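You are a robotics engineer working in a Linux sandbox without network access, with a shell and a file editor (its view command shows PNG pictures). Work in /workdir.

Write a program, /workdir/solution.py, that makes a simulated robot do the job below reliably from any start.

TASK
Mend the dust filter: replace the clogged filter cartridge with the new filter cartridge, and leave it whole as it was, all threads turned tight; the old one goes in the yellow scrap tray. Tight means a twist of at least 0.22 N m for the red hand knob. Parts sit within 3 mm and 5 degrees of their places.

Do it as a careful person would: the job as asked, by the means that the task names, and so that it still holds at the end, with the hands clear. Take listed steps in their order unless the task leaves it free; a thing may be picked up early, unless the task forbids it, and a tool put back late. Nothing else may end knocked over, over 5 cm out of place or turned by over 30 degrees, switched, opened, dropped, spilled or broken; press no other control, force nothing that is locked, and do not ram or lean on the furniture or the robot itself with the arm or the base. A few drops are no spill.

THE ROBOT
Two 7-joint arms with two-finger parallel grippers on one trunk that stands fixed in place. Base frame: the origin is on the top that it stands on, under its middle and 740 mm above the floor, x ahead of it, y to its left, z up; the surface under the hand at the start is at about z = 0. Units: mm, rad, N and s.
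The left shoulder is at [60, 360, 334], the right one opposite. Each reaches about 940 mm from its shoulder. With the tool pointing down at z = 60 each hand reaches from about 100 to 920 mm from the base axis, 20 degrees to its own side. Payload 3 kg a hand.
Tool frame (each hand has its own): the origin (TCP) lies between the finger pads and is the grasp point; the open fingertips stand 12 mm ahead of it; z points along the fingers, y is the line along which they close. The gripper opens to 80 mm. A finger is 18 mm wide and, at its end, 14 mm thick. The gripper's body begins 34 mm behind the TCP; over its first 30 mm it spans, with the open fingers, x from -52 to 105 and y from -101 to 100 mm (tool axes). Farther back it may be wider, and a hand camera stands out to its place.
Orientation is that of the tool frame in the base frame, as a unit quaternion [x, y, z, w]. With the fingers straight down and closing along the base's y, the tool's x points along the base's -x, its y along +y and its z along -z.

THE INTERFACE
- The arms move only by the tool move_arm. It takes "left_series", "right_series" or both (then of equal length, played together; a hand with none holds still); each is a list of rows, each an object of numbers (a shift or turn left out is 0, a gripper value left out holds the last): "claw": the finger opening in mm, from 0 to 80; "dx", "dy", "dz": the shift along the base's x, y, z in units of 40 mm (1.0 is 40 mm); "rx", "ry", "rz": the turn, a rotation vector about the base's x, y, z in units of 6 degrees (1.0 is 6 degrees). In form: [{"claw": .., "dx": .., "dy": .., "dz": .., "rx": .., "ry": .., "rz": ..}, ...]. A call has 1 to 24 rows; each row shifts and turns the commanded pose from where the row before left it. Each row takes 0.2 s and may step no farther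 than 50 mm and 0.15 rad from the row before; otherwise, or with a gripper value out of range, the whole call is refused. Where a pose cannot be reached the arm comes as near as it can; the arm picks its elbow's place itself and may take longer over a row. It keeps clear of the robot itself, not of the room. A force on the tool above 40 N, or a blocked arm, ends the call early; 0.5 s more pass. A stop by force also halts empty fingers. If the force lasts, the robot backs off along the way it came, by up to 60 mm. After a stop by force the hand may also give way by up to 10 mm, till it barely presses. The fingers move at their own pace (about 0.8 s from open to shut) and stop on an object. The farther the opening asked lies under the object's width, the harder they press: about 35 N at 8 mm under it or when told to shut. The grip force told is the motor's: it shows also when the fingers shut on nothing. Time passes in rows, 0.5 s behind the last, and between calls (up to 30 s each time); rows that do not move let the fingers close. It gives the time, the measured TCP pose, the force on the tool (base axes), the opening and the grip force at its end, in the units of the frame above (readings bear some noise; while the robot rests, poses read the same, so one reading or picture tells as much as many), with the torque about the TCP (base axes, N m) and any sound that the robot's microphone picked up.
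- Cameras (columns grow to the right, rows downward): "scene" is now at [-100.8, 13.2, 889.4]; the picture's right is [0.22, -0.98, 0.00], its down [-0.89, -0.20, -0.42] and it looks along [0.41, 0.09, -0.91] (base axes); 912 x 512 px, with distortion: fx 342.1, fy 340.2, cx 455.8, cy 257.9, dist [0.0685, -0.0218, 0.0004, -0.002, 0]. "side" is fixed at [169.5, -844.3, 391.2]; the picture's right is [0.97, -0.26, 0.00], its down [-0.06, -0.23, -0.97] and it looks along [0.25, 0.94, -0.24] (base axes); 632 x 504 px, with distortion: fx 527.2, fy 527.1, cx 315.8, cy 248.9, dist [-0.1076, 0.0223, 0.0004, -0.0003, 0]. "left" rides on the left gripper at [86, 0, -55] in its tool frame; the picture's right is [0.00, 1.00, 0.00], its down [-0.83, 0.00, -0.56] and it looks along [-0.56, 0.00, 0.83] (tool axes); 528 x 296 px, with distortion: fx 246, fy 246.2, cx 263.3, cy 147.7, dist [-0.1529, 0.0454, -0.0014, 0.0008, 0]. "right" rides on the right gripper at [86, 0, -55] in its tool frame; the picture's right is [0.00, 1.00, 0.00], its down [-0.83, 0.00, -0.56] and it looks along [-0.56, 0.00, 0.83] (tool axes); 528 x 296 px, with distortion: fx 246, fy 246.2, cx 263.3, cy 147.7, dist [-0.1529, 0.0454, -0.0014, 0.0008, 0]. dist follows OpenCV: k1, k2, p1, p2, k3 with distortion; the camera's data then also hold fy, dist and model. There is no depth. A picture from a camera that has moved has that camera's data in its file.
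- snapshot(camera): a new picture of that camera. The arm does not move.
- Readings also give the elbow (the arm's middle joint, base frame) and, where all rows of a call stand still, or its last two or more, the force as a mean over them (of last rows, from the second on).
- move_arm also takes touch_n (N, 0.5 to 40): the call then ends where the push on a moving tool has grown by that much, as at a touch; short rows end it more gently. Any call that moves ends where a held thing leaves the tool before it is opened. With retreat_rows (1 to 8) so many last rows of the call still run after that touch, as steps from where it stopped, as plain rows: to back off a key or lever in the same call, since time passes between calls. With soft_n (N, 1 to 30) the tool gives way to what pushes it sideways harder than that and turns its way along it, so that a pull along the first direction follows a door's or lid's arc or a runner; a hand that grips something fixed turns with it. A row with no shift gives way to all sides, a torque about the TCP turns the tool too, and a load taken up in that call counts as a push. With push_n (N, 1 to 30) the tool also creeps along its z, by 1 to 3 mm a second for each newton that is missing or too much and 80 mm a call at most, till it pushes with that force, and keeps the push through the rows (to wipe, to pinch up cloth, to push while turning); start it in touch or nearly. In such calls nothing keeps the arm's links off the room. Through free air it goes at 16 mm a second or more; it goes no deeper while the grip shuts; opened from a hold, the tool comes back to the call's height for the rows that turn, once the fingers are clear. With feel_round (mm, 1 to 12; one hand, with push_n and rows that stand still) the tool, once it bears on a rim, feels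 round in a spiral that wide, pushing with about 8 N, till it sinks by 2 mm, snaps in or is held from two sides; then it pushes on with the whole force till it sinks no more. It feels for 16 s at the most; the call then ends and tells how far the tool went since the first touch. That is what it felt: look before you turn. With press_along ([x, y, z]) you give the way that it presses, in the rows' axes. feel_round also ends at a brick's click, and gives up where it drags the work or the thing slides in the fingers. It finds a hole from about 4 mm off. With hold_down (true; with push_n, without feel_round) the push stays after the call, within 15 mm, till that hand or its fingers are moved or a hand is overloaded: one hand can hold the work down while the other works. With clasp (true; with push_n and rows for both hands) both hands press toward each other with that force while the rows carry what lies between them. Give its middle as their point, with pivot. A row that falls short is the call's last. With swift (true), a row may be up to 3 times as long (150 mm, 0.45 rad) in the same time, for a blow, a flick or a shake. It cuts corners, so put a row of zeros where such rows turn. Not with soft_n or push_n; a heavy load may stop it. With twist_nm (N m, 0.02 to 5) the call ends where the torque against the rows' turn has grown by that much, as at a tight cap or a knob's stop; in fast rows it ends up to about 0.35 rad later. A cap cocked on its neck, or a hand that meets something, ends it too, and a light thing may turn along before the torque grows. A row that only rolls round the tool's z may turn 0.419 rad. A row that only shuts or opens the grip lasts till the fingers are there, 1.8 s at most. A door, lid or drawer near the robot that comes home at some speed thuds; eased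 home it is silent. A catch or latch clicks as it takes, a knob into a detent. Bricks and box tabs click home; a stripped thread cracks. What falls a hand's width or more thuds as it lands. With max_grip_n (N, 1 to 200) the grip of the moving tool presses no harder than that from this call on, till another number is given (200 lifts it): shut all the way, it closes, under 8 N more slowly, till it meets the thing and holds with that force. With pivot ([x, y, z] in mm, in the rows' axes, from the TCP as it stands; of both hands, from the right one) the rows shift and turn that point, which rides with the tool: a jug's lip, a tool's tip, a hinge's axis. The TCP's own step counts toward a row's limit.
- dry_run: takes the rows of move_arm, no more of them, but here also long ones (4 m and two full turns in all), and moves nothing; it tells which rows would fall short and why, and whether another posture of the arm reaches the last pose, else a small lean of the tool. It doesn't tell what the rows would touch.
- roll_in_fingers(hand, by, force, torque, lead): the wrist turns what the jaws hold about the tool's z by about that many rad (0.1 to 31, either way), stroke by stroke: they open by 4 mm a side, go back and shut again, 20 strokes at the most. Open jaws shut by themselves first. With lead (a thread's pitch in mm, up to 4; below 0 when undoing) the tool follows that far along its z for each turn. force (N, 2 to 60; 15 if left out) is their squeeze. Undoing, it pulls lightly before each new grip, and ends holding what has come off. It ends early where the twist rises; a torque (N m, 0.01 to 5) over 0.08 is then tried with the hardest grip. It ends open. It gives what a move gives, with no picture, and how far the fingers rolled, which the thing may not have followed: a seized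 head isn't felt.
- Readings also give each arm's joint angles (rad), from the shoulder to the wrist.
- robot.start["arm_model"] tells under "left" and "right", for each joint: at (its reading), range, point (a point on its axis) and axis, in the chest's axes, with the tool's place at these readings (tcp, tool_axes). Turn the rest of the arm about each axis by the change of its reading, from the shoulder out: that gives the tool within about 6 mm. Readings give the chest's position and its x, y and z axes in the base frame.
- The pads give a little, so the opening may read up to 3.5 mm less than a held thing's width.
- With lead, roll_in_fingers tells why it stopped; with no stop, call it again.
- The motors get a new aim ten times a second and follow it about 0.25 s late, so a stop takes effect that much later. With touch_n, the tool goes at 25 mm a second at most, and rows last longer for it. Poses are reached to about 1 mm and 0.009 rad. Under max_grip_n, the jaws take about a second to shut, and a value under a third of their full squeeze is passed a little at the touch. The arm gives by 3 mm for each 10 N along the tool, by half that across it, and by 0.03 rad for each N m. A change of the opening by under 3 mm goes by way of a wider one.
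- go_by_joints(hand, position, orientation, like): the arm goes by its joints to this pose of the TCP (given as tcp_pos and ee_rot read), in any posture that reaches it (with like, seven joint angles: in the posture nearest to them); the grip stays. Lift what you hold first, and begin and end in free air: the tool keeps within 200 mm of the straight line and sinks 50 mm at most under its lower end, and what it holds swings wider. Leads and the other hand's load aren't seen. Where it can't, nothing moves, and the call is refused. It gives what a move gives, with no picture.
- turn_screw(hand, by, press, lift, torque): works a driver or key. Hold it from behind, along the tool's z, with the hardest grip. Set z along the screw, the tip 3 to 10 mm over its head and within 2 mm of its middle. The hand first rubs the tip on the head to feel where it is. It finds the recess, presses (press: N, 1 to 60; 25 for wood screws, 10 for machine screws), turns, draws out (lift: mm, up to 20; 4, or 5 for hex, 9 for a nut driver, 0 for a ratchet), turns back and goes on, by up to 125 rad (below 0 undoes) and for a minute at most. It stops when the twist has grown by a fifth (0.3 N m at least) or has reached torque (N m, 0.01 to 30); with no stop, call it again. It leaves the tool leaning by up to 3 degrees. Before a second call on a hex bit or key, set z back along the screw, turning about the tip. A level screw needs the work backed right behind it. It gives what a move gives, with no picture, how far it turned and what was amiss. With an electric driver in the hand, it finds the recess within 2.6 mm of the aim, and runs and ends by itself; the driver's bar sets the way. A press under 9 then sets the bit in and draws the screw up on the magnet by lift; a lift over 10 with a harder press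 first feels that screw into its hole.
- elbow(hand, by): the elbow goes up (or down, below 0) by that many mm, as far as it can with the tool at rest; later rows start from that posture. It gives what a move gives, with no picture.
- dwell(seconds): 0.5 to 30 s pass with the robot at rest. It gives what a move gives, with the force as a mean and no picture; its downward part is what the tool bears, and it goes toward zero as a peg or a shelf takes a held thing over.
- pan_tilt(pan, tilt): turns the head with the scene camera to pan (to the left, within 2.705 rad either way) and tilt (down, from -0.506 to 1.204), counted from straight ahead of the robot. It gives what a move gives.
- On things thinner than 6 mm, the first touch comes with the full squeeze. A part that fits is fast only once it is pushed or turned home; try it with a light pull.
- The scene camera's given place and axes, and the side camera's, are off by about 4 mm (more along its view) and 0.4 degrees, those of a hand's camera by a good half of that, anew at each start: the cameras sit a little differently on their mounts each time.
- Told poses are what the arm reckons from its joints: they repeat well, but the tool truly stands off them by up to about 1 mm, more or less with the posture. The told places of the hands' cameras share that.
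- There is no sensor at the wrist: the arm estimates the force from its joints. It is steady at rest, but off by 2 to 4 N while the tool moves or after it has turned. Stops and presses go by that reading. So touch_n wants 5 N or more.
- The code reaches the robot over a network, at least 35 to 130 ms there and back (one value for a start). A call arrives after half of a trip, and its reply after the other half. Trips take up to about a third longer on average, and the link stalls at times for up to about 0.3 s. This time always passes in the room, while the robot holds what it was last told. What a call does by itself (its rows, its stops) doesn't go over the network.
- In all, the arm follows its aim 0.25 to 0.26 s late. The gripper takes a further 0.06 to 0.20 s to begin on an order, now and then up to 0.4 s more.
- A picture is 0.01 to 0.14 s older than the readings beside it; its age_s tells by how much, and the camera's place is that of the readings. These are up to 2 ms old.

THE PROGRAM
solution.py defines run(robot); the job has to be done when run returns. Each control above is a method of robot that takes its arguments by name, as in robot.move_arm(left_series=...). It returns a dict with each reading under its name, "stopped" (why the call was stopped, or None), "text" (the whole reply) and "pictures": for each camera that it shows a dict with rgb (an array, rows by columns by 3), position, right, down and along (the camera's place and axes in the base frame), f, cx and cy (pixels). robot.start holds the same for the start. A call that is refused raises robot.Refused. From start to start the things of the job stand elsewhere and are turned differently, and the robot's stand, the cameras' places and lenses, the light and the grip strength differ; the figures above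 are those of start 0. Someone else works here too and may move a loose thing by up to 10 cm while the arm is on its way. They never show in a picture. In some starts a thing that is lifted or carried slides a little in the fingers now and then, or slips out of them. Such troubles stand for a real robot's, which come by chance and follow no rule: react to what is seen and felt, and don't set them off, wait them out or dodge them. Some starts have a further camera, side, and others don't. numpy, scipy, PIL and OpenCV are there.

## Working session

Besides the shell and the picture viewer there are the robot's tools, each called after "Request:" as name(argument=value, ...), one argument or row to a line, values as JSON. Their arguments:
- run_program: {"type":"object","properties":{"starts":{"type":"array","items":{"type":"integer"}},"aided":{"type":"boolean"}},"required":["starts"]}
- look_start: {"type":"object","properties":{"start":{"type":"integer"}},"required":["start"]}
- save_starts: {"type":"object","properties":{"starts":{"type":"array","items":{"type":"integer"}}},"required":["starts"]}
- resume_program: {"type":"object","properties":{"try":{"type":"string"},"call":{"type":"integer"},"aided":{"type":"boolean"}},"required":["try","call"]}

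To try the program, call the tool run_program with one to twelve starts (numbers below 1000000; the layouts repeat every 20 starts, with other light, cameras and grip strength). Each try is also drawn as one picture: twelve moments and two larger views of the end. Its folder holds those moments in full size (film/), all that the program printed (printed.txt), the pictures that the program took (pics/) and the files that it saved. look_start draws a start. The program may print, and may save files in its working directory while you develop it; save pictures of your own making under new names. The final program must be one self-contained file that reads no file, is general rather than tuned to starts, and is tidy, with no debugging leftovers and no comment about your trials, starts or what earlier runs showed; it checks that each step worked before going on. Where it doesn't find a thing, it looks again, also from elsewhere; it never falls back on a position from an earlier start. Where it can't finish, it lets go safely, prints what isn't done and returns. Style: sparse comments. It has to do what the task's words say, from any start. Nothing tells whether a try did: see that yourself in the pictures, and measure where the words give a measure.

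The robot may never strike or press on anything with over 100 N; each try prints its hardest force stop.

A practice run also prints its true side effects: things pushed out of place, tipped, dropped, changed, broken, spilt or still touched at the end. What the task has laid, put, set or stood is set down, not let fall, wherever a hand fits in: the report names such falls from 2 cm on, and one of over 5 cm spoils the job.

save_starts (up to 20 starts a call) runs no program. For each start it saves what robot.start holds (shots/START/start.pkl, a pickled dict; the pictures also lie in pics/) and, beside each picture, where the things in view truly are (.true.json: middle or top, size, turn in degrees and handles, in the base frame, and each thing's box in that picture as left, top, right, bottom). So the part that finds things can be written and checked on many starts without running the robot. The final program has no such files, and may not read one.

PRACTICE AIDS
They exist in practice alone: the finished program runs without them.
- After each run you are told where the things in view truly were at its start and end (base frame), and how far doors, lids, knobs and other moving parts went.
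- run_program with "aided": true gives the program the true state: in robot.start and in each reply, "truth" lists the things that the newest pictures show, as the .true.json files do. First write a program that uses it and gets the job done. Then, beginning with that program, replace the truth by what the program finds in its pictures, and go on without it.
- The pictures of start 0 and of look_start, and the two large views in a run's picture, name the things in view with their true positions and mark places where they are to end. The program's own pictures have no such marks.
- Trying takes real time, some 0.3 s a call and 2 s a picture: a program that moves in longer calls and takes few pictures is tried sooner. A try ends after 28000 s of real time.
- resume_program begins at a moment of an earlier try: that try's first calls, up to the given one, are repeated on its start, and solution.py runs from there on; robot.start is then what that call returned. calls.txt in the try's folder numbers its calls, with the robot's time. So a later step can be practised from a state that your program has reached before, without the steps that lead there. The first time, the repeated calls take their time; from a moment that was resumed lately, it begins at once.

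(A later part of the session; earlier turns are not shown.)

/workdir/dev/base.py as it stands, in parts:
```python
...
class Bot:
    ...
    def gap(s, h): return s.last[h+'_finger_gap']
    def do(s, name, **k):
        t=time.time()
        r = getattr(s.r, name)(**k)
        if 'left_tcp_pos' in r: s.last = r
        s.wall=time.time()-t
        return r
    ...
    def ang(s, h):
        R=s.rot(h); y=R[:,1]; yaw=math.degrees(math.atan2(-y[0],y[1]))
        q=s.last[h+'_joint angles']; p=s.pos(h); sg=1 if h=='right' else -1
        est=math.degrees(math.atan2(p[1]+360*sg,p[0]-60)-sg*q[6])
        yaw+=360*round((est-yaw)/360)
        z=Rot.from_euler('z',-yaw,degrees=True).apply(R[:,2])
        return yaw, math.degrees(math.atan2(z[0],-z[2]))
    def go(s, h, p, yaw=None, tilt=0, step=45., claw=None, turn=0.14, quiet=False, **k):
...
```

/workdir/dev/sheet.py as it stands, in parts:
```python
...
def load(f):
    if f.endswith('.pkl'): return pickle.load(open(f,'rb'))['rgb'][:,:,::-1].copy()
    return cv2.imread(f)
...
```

Request:
resume_program(
  try="015_start0",
  call=250,
  aided=true,
)

```text
start 0: the program ran to its end; ended at 554 s after 53 calls; force stops 10, the hardest at 155 N; side effects: pressed on the robot itself with the arm or base; picture: runs/016_start0/film.png
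truly, at the start (base frame, mm): new filter cartridge middle [254.0, -293.0, 38.0], turned -88.0 degrees; filter bowl middle [327.0, 12.0, 94.0], turned -90.0 degrees; red hand knob middle [327.0, 11.0, 160.0], turned -90.0 degrees; clogged filter cartridge middle [327.0, 12.0, 78.0], turned -90.0 degrees; tray top [316.0, 268.0, 4.0], turned -107.0 degrees; leaflet middle [608.0, -29.0, 133.0], turned -91.0 degrees
truly, at the end (base frame, mm): new filter cartridge middle [327.0, 12.0, 78.0], turned -54.0 degrees; filter bowl middle [328.0, 12.0, 94.0], turned -74.0 degrees; red hand knob middle [327.0, 11.0, 165.0], turned -106.0 degrees; clogged filter cartridge middle [316.0, 267.0, 42.0], turned -60.0 degrees; yellow scrap tray middle [316.0, 268.0, 18.0], turned -107.0 degrees; leaflet middle [608.0, -29.0, 133.0], turned -91.0 degrees
] (-106.0, 153.0, -74.0)
step 22.4 150.5 1.3 0.18 0.0  ['hardest press of base, trunk or arm so far: 801 N'] (-106.0, 153.0, -74.0)
step 14.2 150.5 0.9 0.06 0.0  ['hardest press of base, trunk or arm so far: 801 N'] (-106.0, 153.0, -74.0)
step 5.7 150.6 1.0 0.12 0.0  ['hardest press of base, trunk or arm so far: 801 N'] (-106.0, 153.0, -74.0)
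step -2.8 150.5 3.2 0.27 0.0  ['hardest press of base, trunk or arm so far: 801 N'] (-106.0, 153.0, -74.0)
step -11.2 150.3 4.0 0.45 0.0  ['hardest press of base, trunk or arm so far: 801 N'] (-106.0, 153.0, -74.0)
step -19.5 150.1 3.4 0.27 0.0  ['hardest press of base, trunk or arm so far: 801 N'] (-106.0, 153.0, -74.0)
step -28.0 150.0 2.9 0.4 0.0  ['hardest press of base, trunk or arm so far: 801 N'] (-106.0, 153.0, -74.0)
step -36.3 150.4 4.9 0.31 0.0  ['hardest press of base, trunk or arm so far: 801 N'] (-106.0, 153.0, -74.0)
step -44.8 150.1 5.1 0.41 0.0  ['hardest press of base, trunk or arm so far: 801 N'] (-106.0, 153.0, -74.0)
step -53.1 149.9 5.1 0.41 0.0  ['hardest press of base, trunk or arm so far: 801 N'] (-106.0, 153.0, -74.0)
step -61.5 150.5 5.6 0.41 0.0  ['hardest press of base, trunk or arm so far: 801 N'] (-106.0, 153.0, -74.0)
step -69.9 150.1 4.5 0.33 0.0  ['hardest press of base, trunk or arm so far: 801 N'] (-106.0, 153.0, -74.0)
step -78.1 150.4 5.0 0.38 0.0  ['hardest press of base, trunk or arm so far: 801 N'] (-106.0, 153.0, -74.0)
step -86.6 150.3 6.0 0.4 0.0  ['hardest press of base, trunk or arm so far: 801 N'] (-106.0, 153.0, -74.0)
step -94.9 150.1 6.0 0.29 0.0  ['hardest press of base, trunk or arm so far: 801 N'] (-106.0, 153.0, -74.0)
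step -94.9 150.1 6.1 0.31 0.0  ['hardest press of base, trunk or arm so far: 801 N'] (-106.0, 153.0, -74.0)
step -94.9 150.1 6.2 0.3 0.0  ['hardest press of base, trunk or arm so far: 801 N'] (-106.0, 153.0, -74.0)
step -94.9 150.1 6.2 0.28 0.0  ['hardest press of base, trunk or arm so far: 801 N'] (-106.0, 153.0, -74.0)
step -94.9 150.1 6.1 0.29 0.0  ['hardest press of base, trunk or arm so far: 801 N'] (-106.0, 153.0, -74.0)
step -94.9 150.1 6.1 0.3 0.0  ['hardest press of base, trunk or arm so far: 801 N'] (-106.0, 153.0, -74.0)
step -94.9 150.1 6.0 0.27 0.0  ['hardest press of base, trunk or arm so far: 801 N'] (-106.0, 153.0, -74.0)
step -94.9 150.1 6.0 0.25 0.0  ['hardest press of base, trunk or arm so far: 801 N'] (-106.0, 153.0, -74.0)
step -94.9 150.1 6.0 0.24 0.0  ['hardest press of base, trunk or arm so far: 801 N'] (-106.0, 153.0, -74.0)
```

```bash
cd /workdir
cat > dev/e12.py <<'EOF'
def run(robot):
    b = Bot(robot); h='right'
    c = np.array([327,12,0.])
    def T():
        t=b.do('snapshot',camera='side')['truth']; k=[x for x in t if 'knob' in x['name']][0]; w=[x for x in t if 'bowl' in x['name']][0]; return k['yaw'],k['foot_top_z'][0],w['yaw']
    def S(tag,r): print(tag, round(b.ang(h)[0],1), r[h+'_tcp_pos'][2], r[h+'_wrist_force'][2], r[h+'_ft_torque'][2], b.gap(h), (r['stopped'] or '')[:40], [l for l in r['text'].split('\n') if not l.startswith(('left','right','chest','head','time','stop'))], T())
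    b.go(h, [500,-150,400], 0,quiet=True)
    b.go(h, c+[0,0,230], 90,claw=60,quiet=True)
    b.go(h, c+[0,0,166], 90, step=15,quiet=True)
    r=b.do('move_arm',right_series=[dict(claw=0)]); S('grip',r)
    for i in range(5):
        r=b.do('move_arm',right_series=[dict(rz=0.7)]*2+[{},{}]); S('undo',r)
    r=b.do('move_arm',right_series=[dict(rz=2)]*4+[{},{}]); S('undo',r)
    r=b.do('move_arm',right_series=[dict(rz=-2)]*3+[{},{}]); S('do',r)
    for i in range(22):
        r=b.do('move_arm',right_series=[dict(rz=-0.7)]*2+[{},{}]); S('step',r)
        if r['stopped'] or r[h+'_ft_torque'][2]>2.5: break
EOF
cat dev/base.py dev/e12.py > solution.py
```

```text
(no output)
```

Request:
run_program(
  starts=[0],
  aided=true,
)

```text
start 0: the program ran to its end; ended at 54 s after 63 calls; force stops 0; side effects: df nut is still touched; picture: runs/017_start0/film.png
truly, at the start (base frame, mm): new filter cartridge middle [254.0, -293.0, 38.0], turned -88.0 degrees; filter bowl middle [327.0, 12.0, 94.0], turned -90.0 degrees; red hand knob middle [327.0, 11.0, 160.0], turned -90.0 degrees; clogged filter cartridge middle [327.0, 12.0, 78.0], turned -90.0 degrees; tray top [316.0, 268.0, 4.0], turned -107.0 degrees; leaflet middle [608.0, -29.0, 133.0], turned -91.0 degrees
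truly, at the end (base frame, mm): new filter cartridge middle [254.0, -293.0, 38.0], turned -88.0 degrees; filter bowl middle [327.0, 12.0, 94.0], turned -90.0 degrees; red hand knob middle [326.0, 11.0, 160.0], turned -137.0 degrees; clogged filter cartridge middle [327.0, 12.0, 78.0], turned -90.0 degrees; tray top [316.0, 268.0, 4.0], turned -107.0 degrees; leaflet middle [608.0, -29.0, 133.0], turned -91.0 degrees; yellow scrap tray middle [316.0, 268.0, 18.0], turned -107.0 degrees
grip 89.9 165.8 -3.0 -0.23 41.9  [] (-90.0, 148.0, -90.0)
undo 98.1 165.8 -3.5 -0.16 41.9  [] (-82.0, 148.0, -90.0)
undo 106.8 165.8 -2.2 -0.22 41.9  [] (-73.0, 148.0, -90.0)
undo 115.1 165.9 -2.7 -0.26 41.9  [] (-65.0, 148.0, -90.0)
undo 123.5 165.9 -2.8 -0.22 41.9  [] (-56.0, 148.0, -90.0)
undo 131.8 165.9 -2.6 -0.23 41.9  [] (-48.0, 148.0, -90.0)
undo 179.9 166.1 -4.9 -0.23 41.9  [] (0.0, 148.0, -90.0)
do 143.8 166.0 -4.4 -0.26 41.9  [] (-36.0, 148.0, -90.0)
step 135.3 165.9 -4.1 -0.2 41.9  [] (-45.0, 148.0, -90.0)
step 127.1 165.9 -3.6 -0.3 41.9  [] (-53.0, 148.0, -90.0)
step 118.9 165.9 -3.6 -0.13 41.9  [] (-61.0, 148.0, -90.0)
step 110.4 165.8 -4.4 -0.15 41.9  [] (-70.0, 148.0, -90.0)
step 101.9 165.8 -3.7 -0.13 41.9  [] (-78.0, 148.0, -90.0)
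step 93.4 165.8 -3.3 -0.07 41.9  [] (-86.0, 148.0, -90.0)
step 85.4 165.8 -3.9 -0.19 41.9  [] (-95.0, 148.0, -90.0)
step 77.0 165.7 -2.8 0.01 41.9  [] (-103.0, 148.0, -90.0)
step 68.7 165.7 0.0 0.3 41.9  [] (-111.0, 148.0, -90.0)
step 60.5 165.8 -1.1 0.16 41.6  [] (-118.0, 148.0, -90.0)
step 52.0 166.1 -2.2 0.06 41.2  [] (-119.0, 148.0, -90.0)
step 43.5 166.0 -2.1 -0.07 39.6  [] (-120.0, 148.0, -90.0)
step 35.7 165.9 -2.0 0.41 39.6  [] (-127.0, 148.0, -90.0)
step 27.8 166.2 -2.6 0.66 40.3  [] (-132.0, 148.0, -90.0)
step 19.2 166.1 -1.0 0.82 40.9  [] (-135.0, 148.0, -90.0)
step 10.9 165.9 3.5 0.61 41.6  [] (-135.0, 148.0, -90.0)
step 1.6 166.1 -0.1 0.29 41.2  [] (-135.0, 148.0, -90.0)
step -7.1 165.5 0.0 0.29 39.6  [] (-135.0, 148.0, -90.0)
step -14.0 166.1 4.6 0.93 40.3  [] (-136.0, 148.0, -90.0)
step -23.3 166.0 0.6 0.59 41.6  [] (-136.0, 148.0, -90.0)
step -31.8 166.1 1.8 0.69 41.6  [] (-136.0, 148.0, -90.0)
step -40.7 166.0 7.1 0.66 38.9  [] (-137.0, 148.0, -90.0)
```

```bash
cd /workdir; ls; ls dev runs
```

```text
dev
pics
runs
shots
solution.py
start0
v
dev:
base.py
cam.py
e1.py
e10.py
e11.py
e12.py
e2.py
e3.py
e4.py
e5.py
e6.py
e7.py
e8.py
e9.py
kin.py
sheet.py

runs:
002_start0
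003_start0
004_start0
005_start0
006_start0
007_start0
008_start0
009_start0
010_start0
011_start0
012_start0
013_start0
014_start0
015_start0
016_start0
017_start0
```

```bash
cd /workdir; cat dev/base.py; cat dev/cam.py; cat dev/kin.py; cat dev/sheet.py
```

```text
import math, time, pickle
import numpy as np, cv2
from scipy.spatial.transform import Rotation as Rot

def tool(yaw, tilt=0.0):
    """yaw deg: 0 = camera toward -x. tilt deg about tool y: >0 fingers point away from the camera side"""
    R0 = np.array([[-1.,0,0],[0,1,0],[0,0,-1]])
    return Rot.from_euler('z', yaw, degrees=True).as_matrix() @ Rot.from_euler('y', -tilt, degrees=True).as_matrix() @ R0

class Bot:
    def __init__(s, robot):
        s.r = robot; s.last = robot.start; s.n = 0; s.q=False
    def pos(s, h): return np.array(s.last[h+'_tcp_pos'], float)
    def rot(s, h): return Rot.from_quat(s.last[h+'_ee_rot']).as_matrix()
    def gap(s, h): return s.last[h+'_finger_gap']
    def do(s, name, **k):
        t=time.time()
        r = getattr(s.r, name)(**k)
        if 'left_tcp_pos' in r: s.last = r
        s.wall=time.time()-t
        return r
    def rows(s, p0, R0, p, R, step=45., turn=0.14, claw=None):
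        d = np.asarray(p, float)-p0; w = Rot.from_matrix(R @ R0.T).as_rotvec()
        n = max(1, math.ceil(np.linalg.norm(d)/step), math.ceil(np.linalg.norm(w)/turn))
        row = dict(zip(('dx','dy','dz','rx','ry','rz'), map(float, np.r_[d/40/n, np.degrees(w)/6/n])))
        if claw is not None: row['claw'] = float(claw)
        return [dict(row) for _ in range(n)]
    def ang(s, h):
        R=s.rot(h); y=R[:,1]; yaw=math.degrees(math.atan2(-y[0],y[1]))
        q=s.last[h+'_joint angles']; p=s.pos(h); sg=1 if h=='right' else -1
        est=math.degrees(math.atan2(p[1]+360*sg,p[0]-60)-sg*q[6])
        yaw+=360*round((est-yaw)/360)
        z=Rot.from_euler('z',-yaw,degrees=True).apply(R[:,2])
        return yaw, math.degrees(math.atan2(z[0],-z[2]))
    def go(s, h, p, yaw=None, tilt=0, step=45., claw=None, turn=0.14, quiet=False, **k):
        y0,t0=s.ang(h); yaw=y0 if yaw is None else yaw
        p0=s.pos(h); p=np.array(p,float)
        n=max(1,math.ceil(np.linalg.norm(p-p0)/step), math.ceil(math.radians(math.hypot(yaw-y0,tilt-t0))/turn))
        rows=[]; R=s.rot(h)
        for i in range(1,n+1):
            Rn=tool(y0+(yaw-y0)*i/n, t0+(tilt-t0)*i/n)
            rows+=s.rows(np.zeros(3),R,(p-p0)/n,Rn,49.9,0.149,claw); R=Rn
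        for i in range(0, len(rows), 24):
            r = s.do('move_arm', **{h+'_series': rows[i:i+24]}, **k)
            if r['stopped']: break
        if not quiet: s.show(h, 'go', np.round(s.ang(h),1))
        if not r['stopped'] and not k and np.linalg.norm(s.pos(h)-p)>8: print(r['text']); raise RuntimeError('missed')
        return r
    def claw(s, h, w, **k):
        r = s.do('move_arm', **{h+'_series': [{'claw': float(w)}]}, **k); s.show(h,'claw'); return r
    def show(s, h, *a):
        r = s.last
        print(h[0], *a, 't', r['time'], r[h+'_tcp_pos'], 'F', r[h+'_wrist_force'], 'T', r[h+'_ft_torque'], 'gap', r[h+'_finger_gap'], r[h+'_grasp_force'], 'q', np.round(r[h+'_joint angles'],1).tolist() if s.q else '', r['stopped'] or '')
    def snap(s, cam, name=None):
        r = s.do('snapshot', camera=cam)
        p = dict(r['pictures'][cam])
        s.n += 1
        d = dict(p); d['state'] = {k:v for k,v in s.last.items() if k not in ('pictures','arm_model')}; d['truth']=r.get('truth')
        pickle.dump(d, open(f'{name or "s%03d"%s.n}.pkl','wb'))
        return p
    def truth(s, name):
        t = s.r.start['truth']
        t = t['things'] if isinstance(t, dict) else t
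        return [x for x in t if x['name']==name][0]
def tr(b, r, names=('red hand knob',)):
    t=r.get('truth'); t=t['things'] if isinstance(t,dict) else t
    for x in t or []:
        if any(n in x['name'] for n in names): print('   TRUTH', {k:v for k,v in x.items() if k not in('box','size')})
def extra(r):
    print('   ',[l for l in r['text'].split('\n') if not l.startswith(('left','right','chest','head','time'))])
import pickle, numpy as np, cv2, json
class Cam:
    def __init__(s,p):
        s.p=p; s.rgb=p['rgb']; s.o=np.array(p['position'],float); s.R=np.array([p['right'],p['down'],p['along']],float)
        s.K=np.array([[p['f'],0,p['cx']],[0,p.get('fy',p['f']),p['cy']],[0,0,1.]]); s.d=np.array(p.get('dist',[0]*5),float)
    def px(s,P):
        P=np.asarray(P,float); q=(P-s.o)@s.R.T; x=q[...,0]/q[...,2]; y=q[...,1]/q[...,2]
        k1,k2,p1,p2,k3=s.d; r=x*x+y*y; g=1+r*(k1+r*(k2+r*k3))
        u=x*g+2*p1*x*y+p2*(r+2*x*x); v=y*g+p1*(r+2*y*y)+2*p2*x*y
        return np.stack([u*s.K[0,0]+s.K[0,2],v*s.K[1,1]+s.K[1,2]],-1)
    def ray(s,uv):
        n=cv2.undistortPointsIter(np.array(uv,float).reshape(-1,1,2),s.K,s.d,None,None,(3,30,1e-8)).reshape(-1,2)
        return np.c_[n,np.ones(len(n))]@s.R
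    def onz(s,uv,z):
        d=s.ray(uv); return s.o+d*((z-s.o[2])/d[:,2])[:,None]
    def sample(s,P):
        m=s.px(P).astype(np.float32); return cv2.remap(s.rgb,m[...,0],m[...,1],cv2.INTER_CUBIC)
def L(f):
    if f.endswith('.pkl'): return Cam(pickle.load(open(f,'rb')))
    p=json.load(open(f[:-4]+'.json')); p['rgb']=cv2.imread(f)[:,:,::-1].copy(); return Cam(p)
def side(c,xy,z0,z1,w=50,k=6,gain=1.5):
    v=np.r_[xy,0]-c.o; v[2]=0; v/=np.linalg.norm(v); e=np.array([v[1],-v[0],0])
    a=np.arange(-w,w,1/k); z=np.arange(z1,z0,-1/k)
    P=np.r_[xy,0]+a[None,:,None]*e+z[:,None,None]*np.array([0,0,1])
    im=cv2.convertScaleAbs(c.sample(P)[:,:,::-1],alpha=gain)
    for zz in range(int(z0)//10*10+10,int(z1),10):
        y=int((z1-zz)*k); cv2.line(im,(0,y),(25,y),(0,255,255),1); cv2.line(im,(w*k-5,y),(w*k+5,y),(0,255,255),1);cv2.putText(im,str(zz),(26,y+4),0,0.4,(0,255,255))
    for aa in range(-w//10*10,w,10):
        x=int((aa+w)*k); cv2.line(im,(x,0),(x,12),(0,255,255),1)
    return im
def top(c,xy,z,w=30,k=8,gain=1.5):
    a=np.arange(-w,w,1/k)
    P=np.stack(np.broadcast_arrays(xy[0]+a[None,:],xy[1]-a[:,None],z),-1)
    im=cv2.convertScaleAbs(c.sample(P)[:,:,::-1],alpha=gain)
    for r in range(5,w,5): cv2.circle(im,(w*k,w*k),r*k,(0,255,255) if r%10==0 else (0,128,0),1)
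    return im
import pickle, numpy as np, sys
from scipy.spatial.transform import Rotation as Rot
from scipy.optimize import least_squares
sys.path.insert(0,'/workdir/dev')
from base import tool
M=pickle.load(open('/workdir/shots/0/start.pkl','rb'))['arm_model']
def rod(a,t):
    K=np.array([[0,-a[2],a[1]],[a[2],0,-a[0]],[-a[1],a[0],0]]); return np.eye(3)+np.sin(t)*K+(1-np.cos(t))*K@K
def fk(h,q):
    m=M[h]; R=np.eye(3); t=np.array([0,0,334.]); P=[];A=[]
    for i in range(7):
        a=np.array(m['axis'][i]); a=a/np.linalg.norm(a); p=np.array(m['point'][i])
        P.append(R@p+t); A.append(R@a)
        Ri=rod(a,q[i]-m['at'][i]); t=t+R@(p-Ri@p); R=R@Ri
    return R@np.array(m['tcp'])+t, R@np.array(m['tool_axes']).T, np.array(P), np.array(A)
def ik(h,p,R,q,it=30):
    lo,hi=np.array(M[h]['range']).T; q=np.array(q,float)
    for _ in range(it):
        t,Q,P,A=fk(h,q); e=np.r_[(p-t)/300,Rot.from_matrix(R@Q.T).as_rotvec()]
        J=np.vstack([np.cross(A,t-P).T/300,A.T])
        Ji=J.T@np.linalg.inv(J@J.T+1e-3*np.eye(6))
        dq=Ji@e; dq*=min(1,0.3/ (np.abs(dq).max()+1e-9))
        g=np.clip(lo+0.3-q,0,None)-np.clip(q-hi+0.3,0,None)
        q=np.clip(q+dq+0.3*(np.eye(7)-Ji@J)@g,lo,hi)
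        if np.linalg.norm(e)<1e-3: break
    return q,np.linalg.norm(e)
def path(h,p,yaw,tilt):
    q=np.array(M[h]['at']); p0=fk(h,q)[0]
    up=np.r_[p[:2],300]
    for s in np.linspace(0,1,8)[1:]: q,e=ik(h,p0+(up-p0)*s,tool(yaw*s,tilt*s),q)
    for s in np.linspace(0,1,5)[1:]: q,e=ik(h,up+(p-up)*s,tool(yaw,tilt),q)
    return q,e
if __name__=='__main__':
    np.set_printoptions(precision=2,suppress=True)
    for z in (18,68,100,146,290):
        for r in (200,230,260,290,320,350):
            q,e=path('right',np.array([60+r,-360,z]),0,0); print(z,r,q[[1,3,5]] if e<0.003 else 'X',end=' | ')
        print()
    for r in (150,200,260,350,450,550,700):
        print('r',r)
        for a in (-90,-60,-30,0,30,60,90,120):
            q,e=path('right',np.array([60+r,-360,68]),a,-55); print('   ',a,q, 'X' if e>0.003 else '', fk('right',q)[2][3].round())
import sys, pickle, glob, cv2, numpy as np
def load(f):
    if f.endswith('.pkl'): return pickle.load(open(f,'rb'))['rgb'][:,:,::-1].copy()
    return cv2.imread(f)
def sheet(files, out, cols=3, scale=1.0, crop=None):
    ims=[]
    for f in files:
        im=load(f) if isinstance(f,str) else f
        if crop: im=im[crop[1]:crop[3],crop[0]:crop[2]]
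        im=cv2.resize(im,None,fx=scale,fy=scale,interpolation=cv2.INTER_CUBIC if scale>1 else cv2.INTER_AREA)
        if isinstance(f,str): cv2.putText(im,'/'.join(f.split('/')[-3:])[-34:],(3,12),0,0.4,(0,255,255),1)
        ims.append(im)
    h=max(i.shape[0] for i in ims); w=max(i.shape[1] for i in ims)
    rows=(len(ims)+cols-1)//cols
    W=np.zeros((rows*h,cols*w,3),np.uint8)
    for k,i in enumerate(ims): W[(k//cols)*h:(k//cols)*h+i.shape[0],(k%cols)*w:(k%cols)*w+i.shape[1]]=i
    cv2.imwrite(out,W)
if __name__=='__main__':
    sheet(sys.argv[4:], sys.argv[1], int(sys.argv[2]), float(sys.argv[3]))
```

```bash
cd /workdir; python3 dev/sheet.py v/sc.png 3 0.62 shots/{0,1,2,3,4,5,6,7,8,9,10,11}/pics/000_scene.png; python3 - <<'E'
import json,pickle,glob
for s in range(20):
    st=pickle.load(open(f'shots/{s}/start.pkl','rb'))
    th={}
    for f in glob.glob(f'shots/{s}/pics/*.true.json'):
        for t in json.load(open(f))['things']: th[t['name']]=t
    p=st['pictures']
    print(s,list(p),[round(x) for x in p['scene']['position']],st.get('head pan, tilt'), {k[:8]:[round(x) for x in v['centre'][:2]]+[round(v['yaw'])] for k,v in th.items() if any(a in k for a in('knob','new','tray','leaf'))})
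print(th.keys())
for v in th.values(): print(v)
E
```

```text
Traceback (most recent call last):
  File "<stdin>", line 8, in <module>
KeyError: 'centre'
```

View /workdir/v/sc.png

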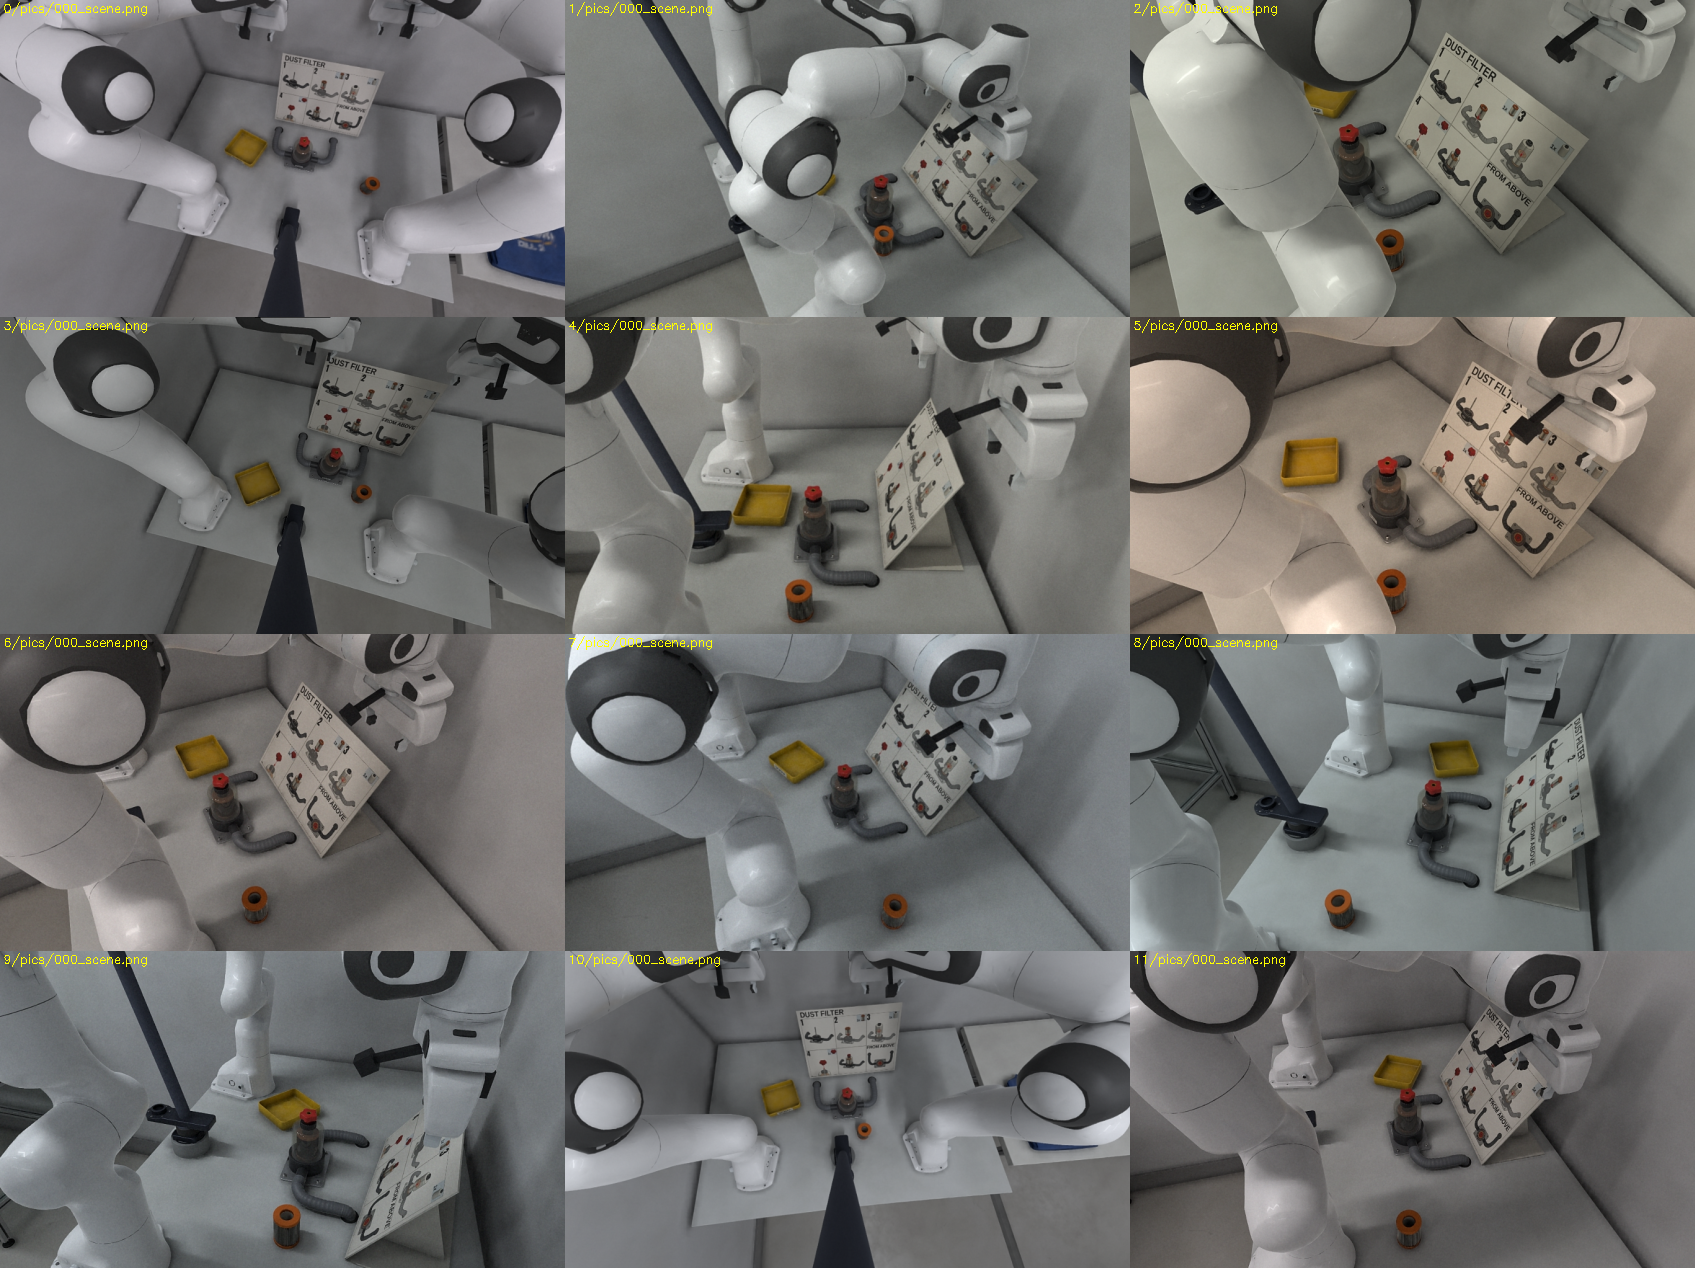

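```bash
cd /workdir; python3 - <<'E'
import json,pickle,glob
for s in range(20):
    st=pickle.load(open(f'shots/{s}/start.pkl','rb'))
    th={}
    for f in glob.glob(f'shots/{s}/pics/*.true.json'):
        for t in json.load(open(f))['things']: th[t['name']]=t
    p=st['pictures']
    if s==0:
        for v in th.values(): print(v)
        print([k for k in st])
    print(s,len(p),[round(x) for x in p['scene']['position']], {k[:5]:[round(x) for x in v.get('centre',v.get('top',[0,0]))[:2]]+[round(v.get('yaw',0))] for k,v in th.items() if any(a in k for a in('knob','new','tray','leaf'))}, [round(x) for x in st['left_tcp_pos']+st['right_tcp_pos']])
E
```

```text
{'name': 'new filter cartridge', 'centre': [254.0, -293.0, 38.0], 'size': [56.0, 56.0, 75.0], 'yaw': -88.0, 'tilt': 0, 'foot_top_z': [0.0, 75.0]}
{'name': 'filter bowl', 'centre': [327.0, 12.0, 94.0], 'size': [80.0, 80.0, 108.0], 'yaw': -90.0, 'tilt': 0, 'foot_top_z': [40.0, 148.0]}
{'name': 'red hand knob', 'centre': [327.0, 11.0, 160.0], 'size': [40.0, 43.0, 24.0], 'yaw': -90.0, 'tilt': 0, 'foot_top_z': [148.0, 172.0]}
{'name': 'clogged filter cartridge', 'centre': [327.0, 12.0, 78.0], 'size': [56.0, 56.0, 75.0], 'yaw': -90.0, 'tilt': 0, 'foot_top_z': [40.0, 115.0]}
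{'name': 'tray', 'top': [316.0, 268.0, 4.0], 'size': [144.0, 134.0], 'yaw': -107.0}
{'name': 'leaflet', 'centre': [608.0, -29.0, 133.0], 'size': [420.0, 193.0, 265.0], 'yaw': -91.0, 'tilt': 0, 'foot_top_z': [0.0, 265.0], 'box': [-4, 22, 236, 197]}
['stopped', 'text', 'time', 'left_tcp_pos', 'left_ee_rot', 'left_wrist_force', 'left_ft_torque', 'left_finger_gap', 'left_grasp_force', 'left_joint angles', 'left_elbow', 'right_tcp_pos', 'right_ee_rot', 'right_wrist_force', 'right_ft_torque', 'right_finger_gap', 'right_grasp_force', 'right_joint angles', 'right_elbow', 'chest position', 'chest axes', 'head pan, tilt', 'pictures', 'arm_model']
0 4 [-101, 13, 889] {'new f': [254, -293, -88], 'red h': [327, 11, -90], 'tray': [316, 268, -107], 'leafl': [608, -29, -91]} [540, 242, 421, 635, -198, 434]
1 4 [-156, -842, 1031] {'new f': [278, -199, 142], 'red h': [327, -89, -90], 'tray': [180, 151, -62], 'leafl': [600, -138, -94]} [544, 74, 350, 445, -307, 416]
2 4 [16, -663, 796] {'new f': [199, -266, 57], 'red h': [227, -39, -90], 'tray': [282, 290, -51], 'leafl': [487, -158, -87]} [571, 150, 377, 568, -305, 374]
3 4 [-105, 14, 876] {'new f': [193, -229, 124], 'red h': [277, -89, -90], 'tray': [139, 177, -52], 'leafl': [531, -177, -95]} [481, 62, 368, 481, -395, 363]
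4 4 [314, -778, 770] {'new f': [247, -203, 90], 'red h': [277, 11, -90], 'tray': [127, 155, -95], 'leafl': [550, 111, -93]} [544, 221, 423, 570, -290, 442]
5 4 [-7, -657, 781] {'new f': [208, -281, 143], 'red h': [327, -89, -90], 'tray': [249, 175, -118], 'leafl': [577, -199, -91]} [579, 35, 391, 469, -373, 357]
6 4 [143, -671, 797] {'new f': [243, -328, -129], 'red h': [277, -39, -90], 'tray': [292, 247, -88], 'leafl': [552, -62, -91]} [556, 158, 410, 566, -265, 379]
7 4 [86, -761, 850] {'new f': [314, -463, -164], 'red h': [327, -89, -90], 'tray': [238, 159, -67], 'leafl': [596, -63, -87]} [480, 73, 441, 481, -354, 382]
8 4 [453, -550, 796] {'new f': [190, -194, 104], 'red h': [327, 111, -90], 'tray': [329, 418, -68], 'leafl': [607, 169, -89], 'yello': [329, 418, -68]} [477, 494, 414, 485, 18, 420]
9 4 [473, -716, 687] {'new f': [337, -219, -62], 'red h': [327, 11, -90], 'tray': [219, 235, -128], 'leafl': [588, -43, -98]} [605, 297, 406, 547, -265, 397]
10 4 [-106, -5, 885] {'new f': [97, -99, 117], 'red h': [227, -39, -90], 'tray': [296, 260, -75], 'leafl': [495, -80, -89], 'yello': [296, 260, -75]} [502, 277, 402, 456, -166, 417]
11 4 [171, -727, 769] {'new f': [256, -353, -157], 'red h': [327, -39, -90], 'tray': [362, 262, -121], 'leafl': [600, 9, -91], 'yello': [362, 262, -121]} [610, 127, 349, 531, -265, 357]
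12 4 [-408, -1347, 1211] {'new f': [43, -160, 171], 'red h': [327, -89, -90], 'tray': [246, 157, -60], 'leafl': [583, -216, -94]} [557, 156, 413, 561, -373, 389]
13 4 [209, -791, 785] {'new f': [265, -215, 87], 'red h': [327, -89, -90], 'tray': [232, 179, -83], 'leafl': [614, -76, -89]} [620, 136, 399, 576, -384, 435]
14 4 [-237, 416, 764] {'new f': [129, -172, -140], 'red h': [277, -89, -90], 'tray': [134, 102, -86], 'leafl': [549, -112, -89]} [556, 19, 369, 493, -362, 386]
15 4 [-17, -658, 692] {'new f': [322, -315, 29], 'red h': [327, 11, -90], 'tray': [379, 308, -59], 'leafl': [605, 40, -86]} [608, 202, 425, 514, -242, 348]
16 4 [354, -739, 1162] {'new f': [217, -249, 114], 'red h': [327, 11, -90], 'tray': [403, 328, -63], 'leafl': [583, -77, -98], 'yello': [403, 328, -63]} [457, 241, 442, 568, -205, 385]
17 4 [-101, 6, 888] {'new f': [168, -252, -56], 'red h': [327, 11, -90], 'tray': [299, 294, -96], 'leafl': [587, 3, -96], 'yello': [299, 294, -96]} [586, 297, 353, 552, -258, 426]
18 4 [-104, 14, 887] {'new f': [230, -248, -138], 'red h': [227, -39, -90], 'tray': [267, 237, -73], 'leafl': [503, -58, -87]} [596, 243, 359, 533, -266, 386]
19 4 [8, -664, 688] {'new f': [325, -250, 69], 'red h': [327, 11, -90], 'tray': [252, 228, -76], 'leafl': [617, -29, -89]} [531, 240, 445, 500, -253, 357]
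```

```bash
cd /workdir; python3 - <<'E'
import pickle,numpy as np
st=pickle.load(open('shots/0/start.pkl','rb'))
for h in ('left','right'):
    print(h); 
    for k,v in st['arm_model'][h].items(): print('  ',k,np.round(v,3).tolist())
print(st['text'][-1500:])
E
ls runs/010_start0 | head -50; python3 dev/sheet.py v/a.png 4 0.8 runs/010_start0/s*.pkl
```

```text
left
   at [0.128, -0.213, 0.103, 2.077, 0.023, 1.277, 0.222]
   range [[-2.862, 2.862], [-1.728, 1.728], [-2.862, 2.862], [0.105, 3.037], [-2.862, 2.862], [-0.576, 3.124], [-3.648, 2.077]]
   point [[60.0, 360.0, 0.0], [60.0, 360.0, 0.0], [-6.2, 368.5, 308.9], [72.3, 349.8, 326.2], [453.7, 261.9, 293.7], [453.7, 261.9, 293.7], [539.5, 242.5, 186.7]]
   axis [[0.0, 0.0, -1.0], [0.127, 0.992, 0.0], [0.209, -0.027, -0.978], [0.226, 0.974, 0.022], [-0.934, 0.211, 0.29], [0.22, 0.976, -0.0], [0.001, 0.0, 1.0]]
calls.txt
film
film.png
pics
printed.txt
s001.pkl
s002.pkl
s003.pkl
s004.pkl
s005.pkl
s006.pkl
s007.pkl
s008.pkl
s009.pkl
s010.pkl
s011.pkl
s012.pkl
s013.pkl
s014.pkl
s015.pkl
s016.pkl
solution.pyTraceback (most recent call last):
  File "<stdin>", line 5, in <module>
    return _wrapfunc(a, 'round', decimals=decimals, out=out)
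    return _wrapit(obj, method, *args, **kwds)
    result = getattr(arr, method)(*args, **kwds)
numpy._core._exceptions._UFuncOutputCastingError: Cannot cast ufunc 'multiply' output from dtype('float64') to dtype('bool') with casting rule 'same_kind'
```

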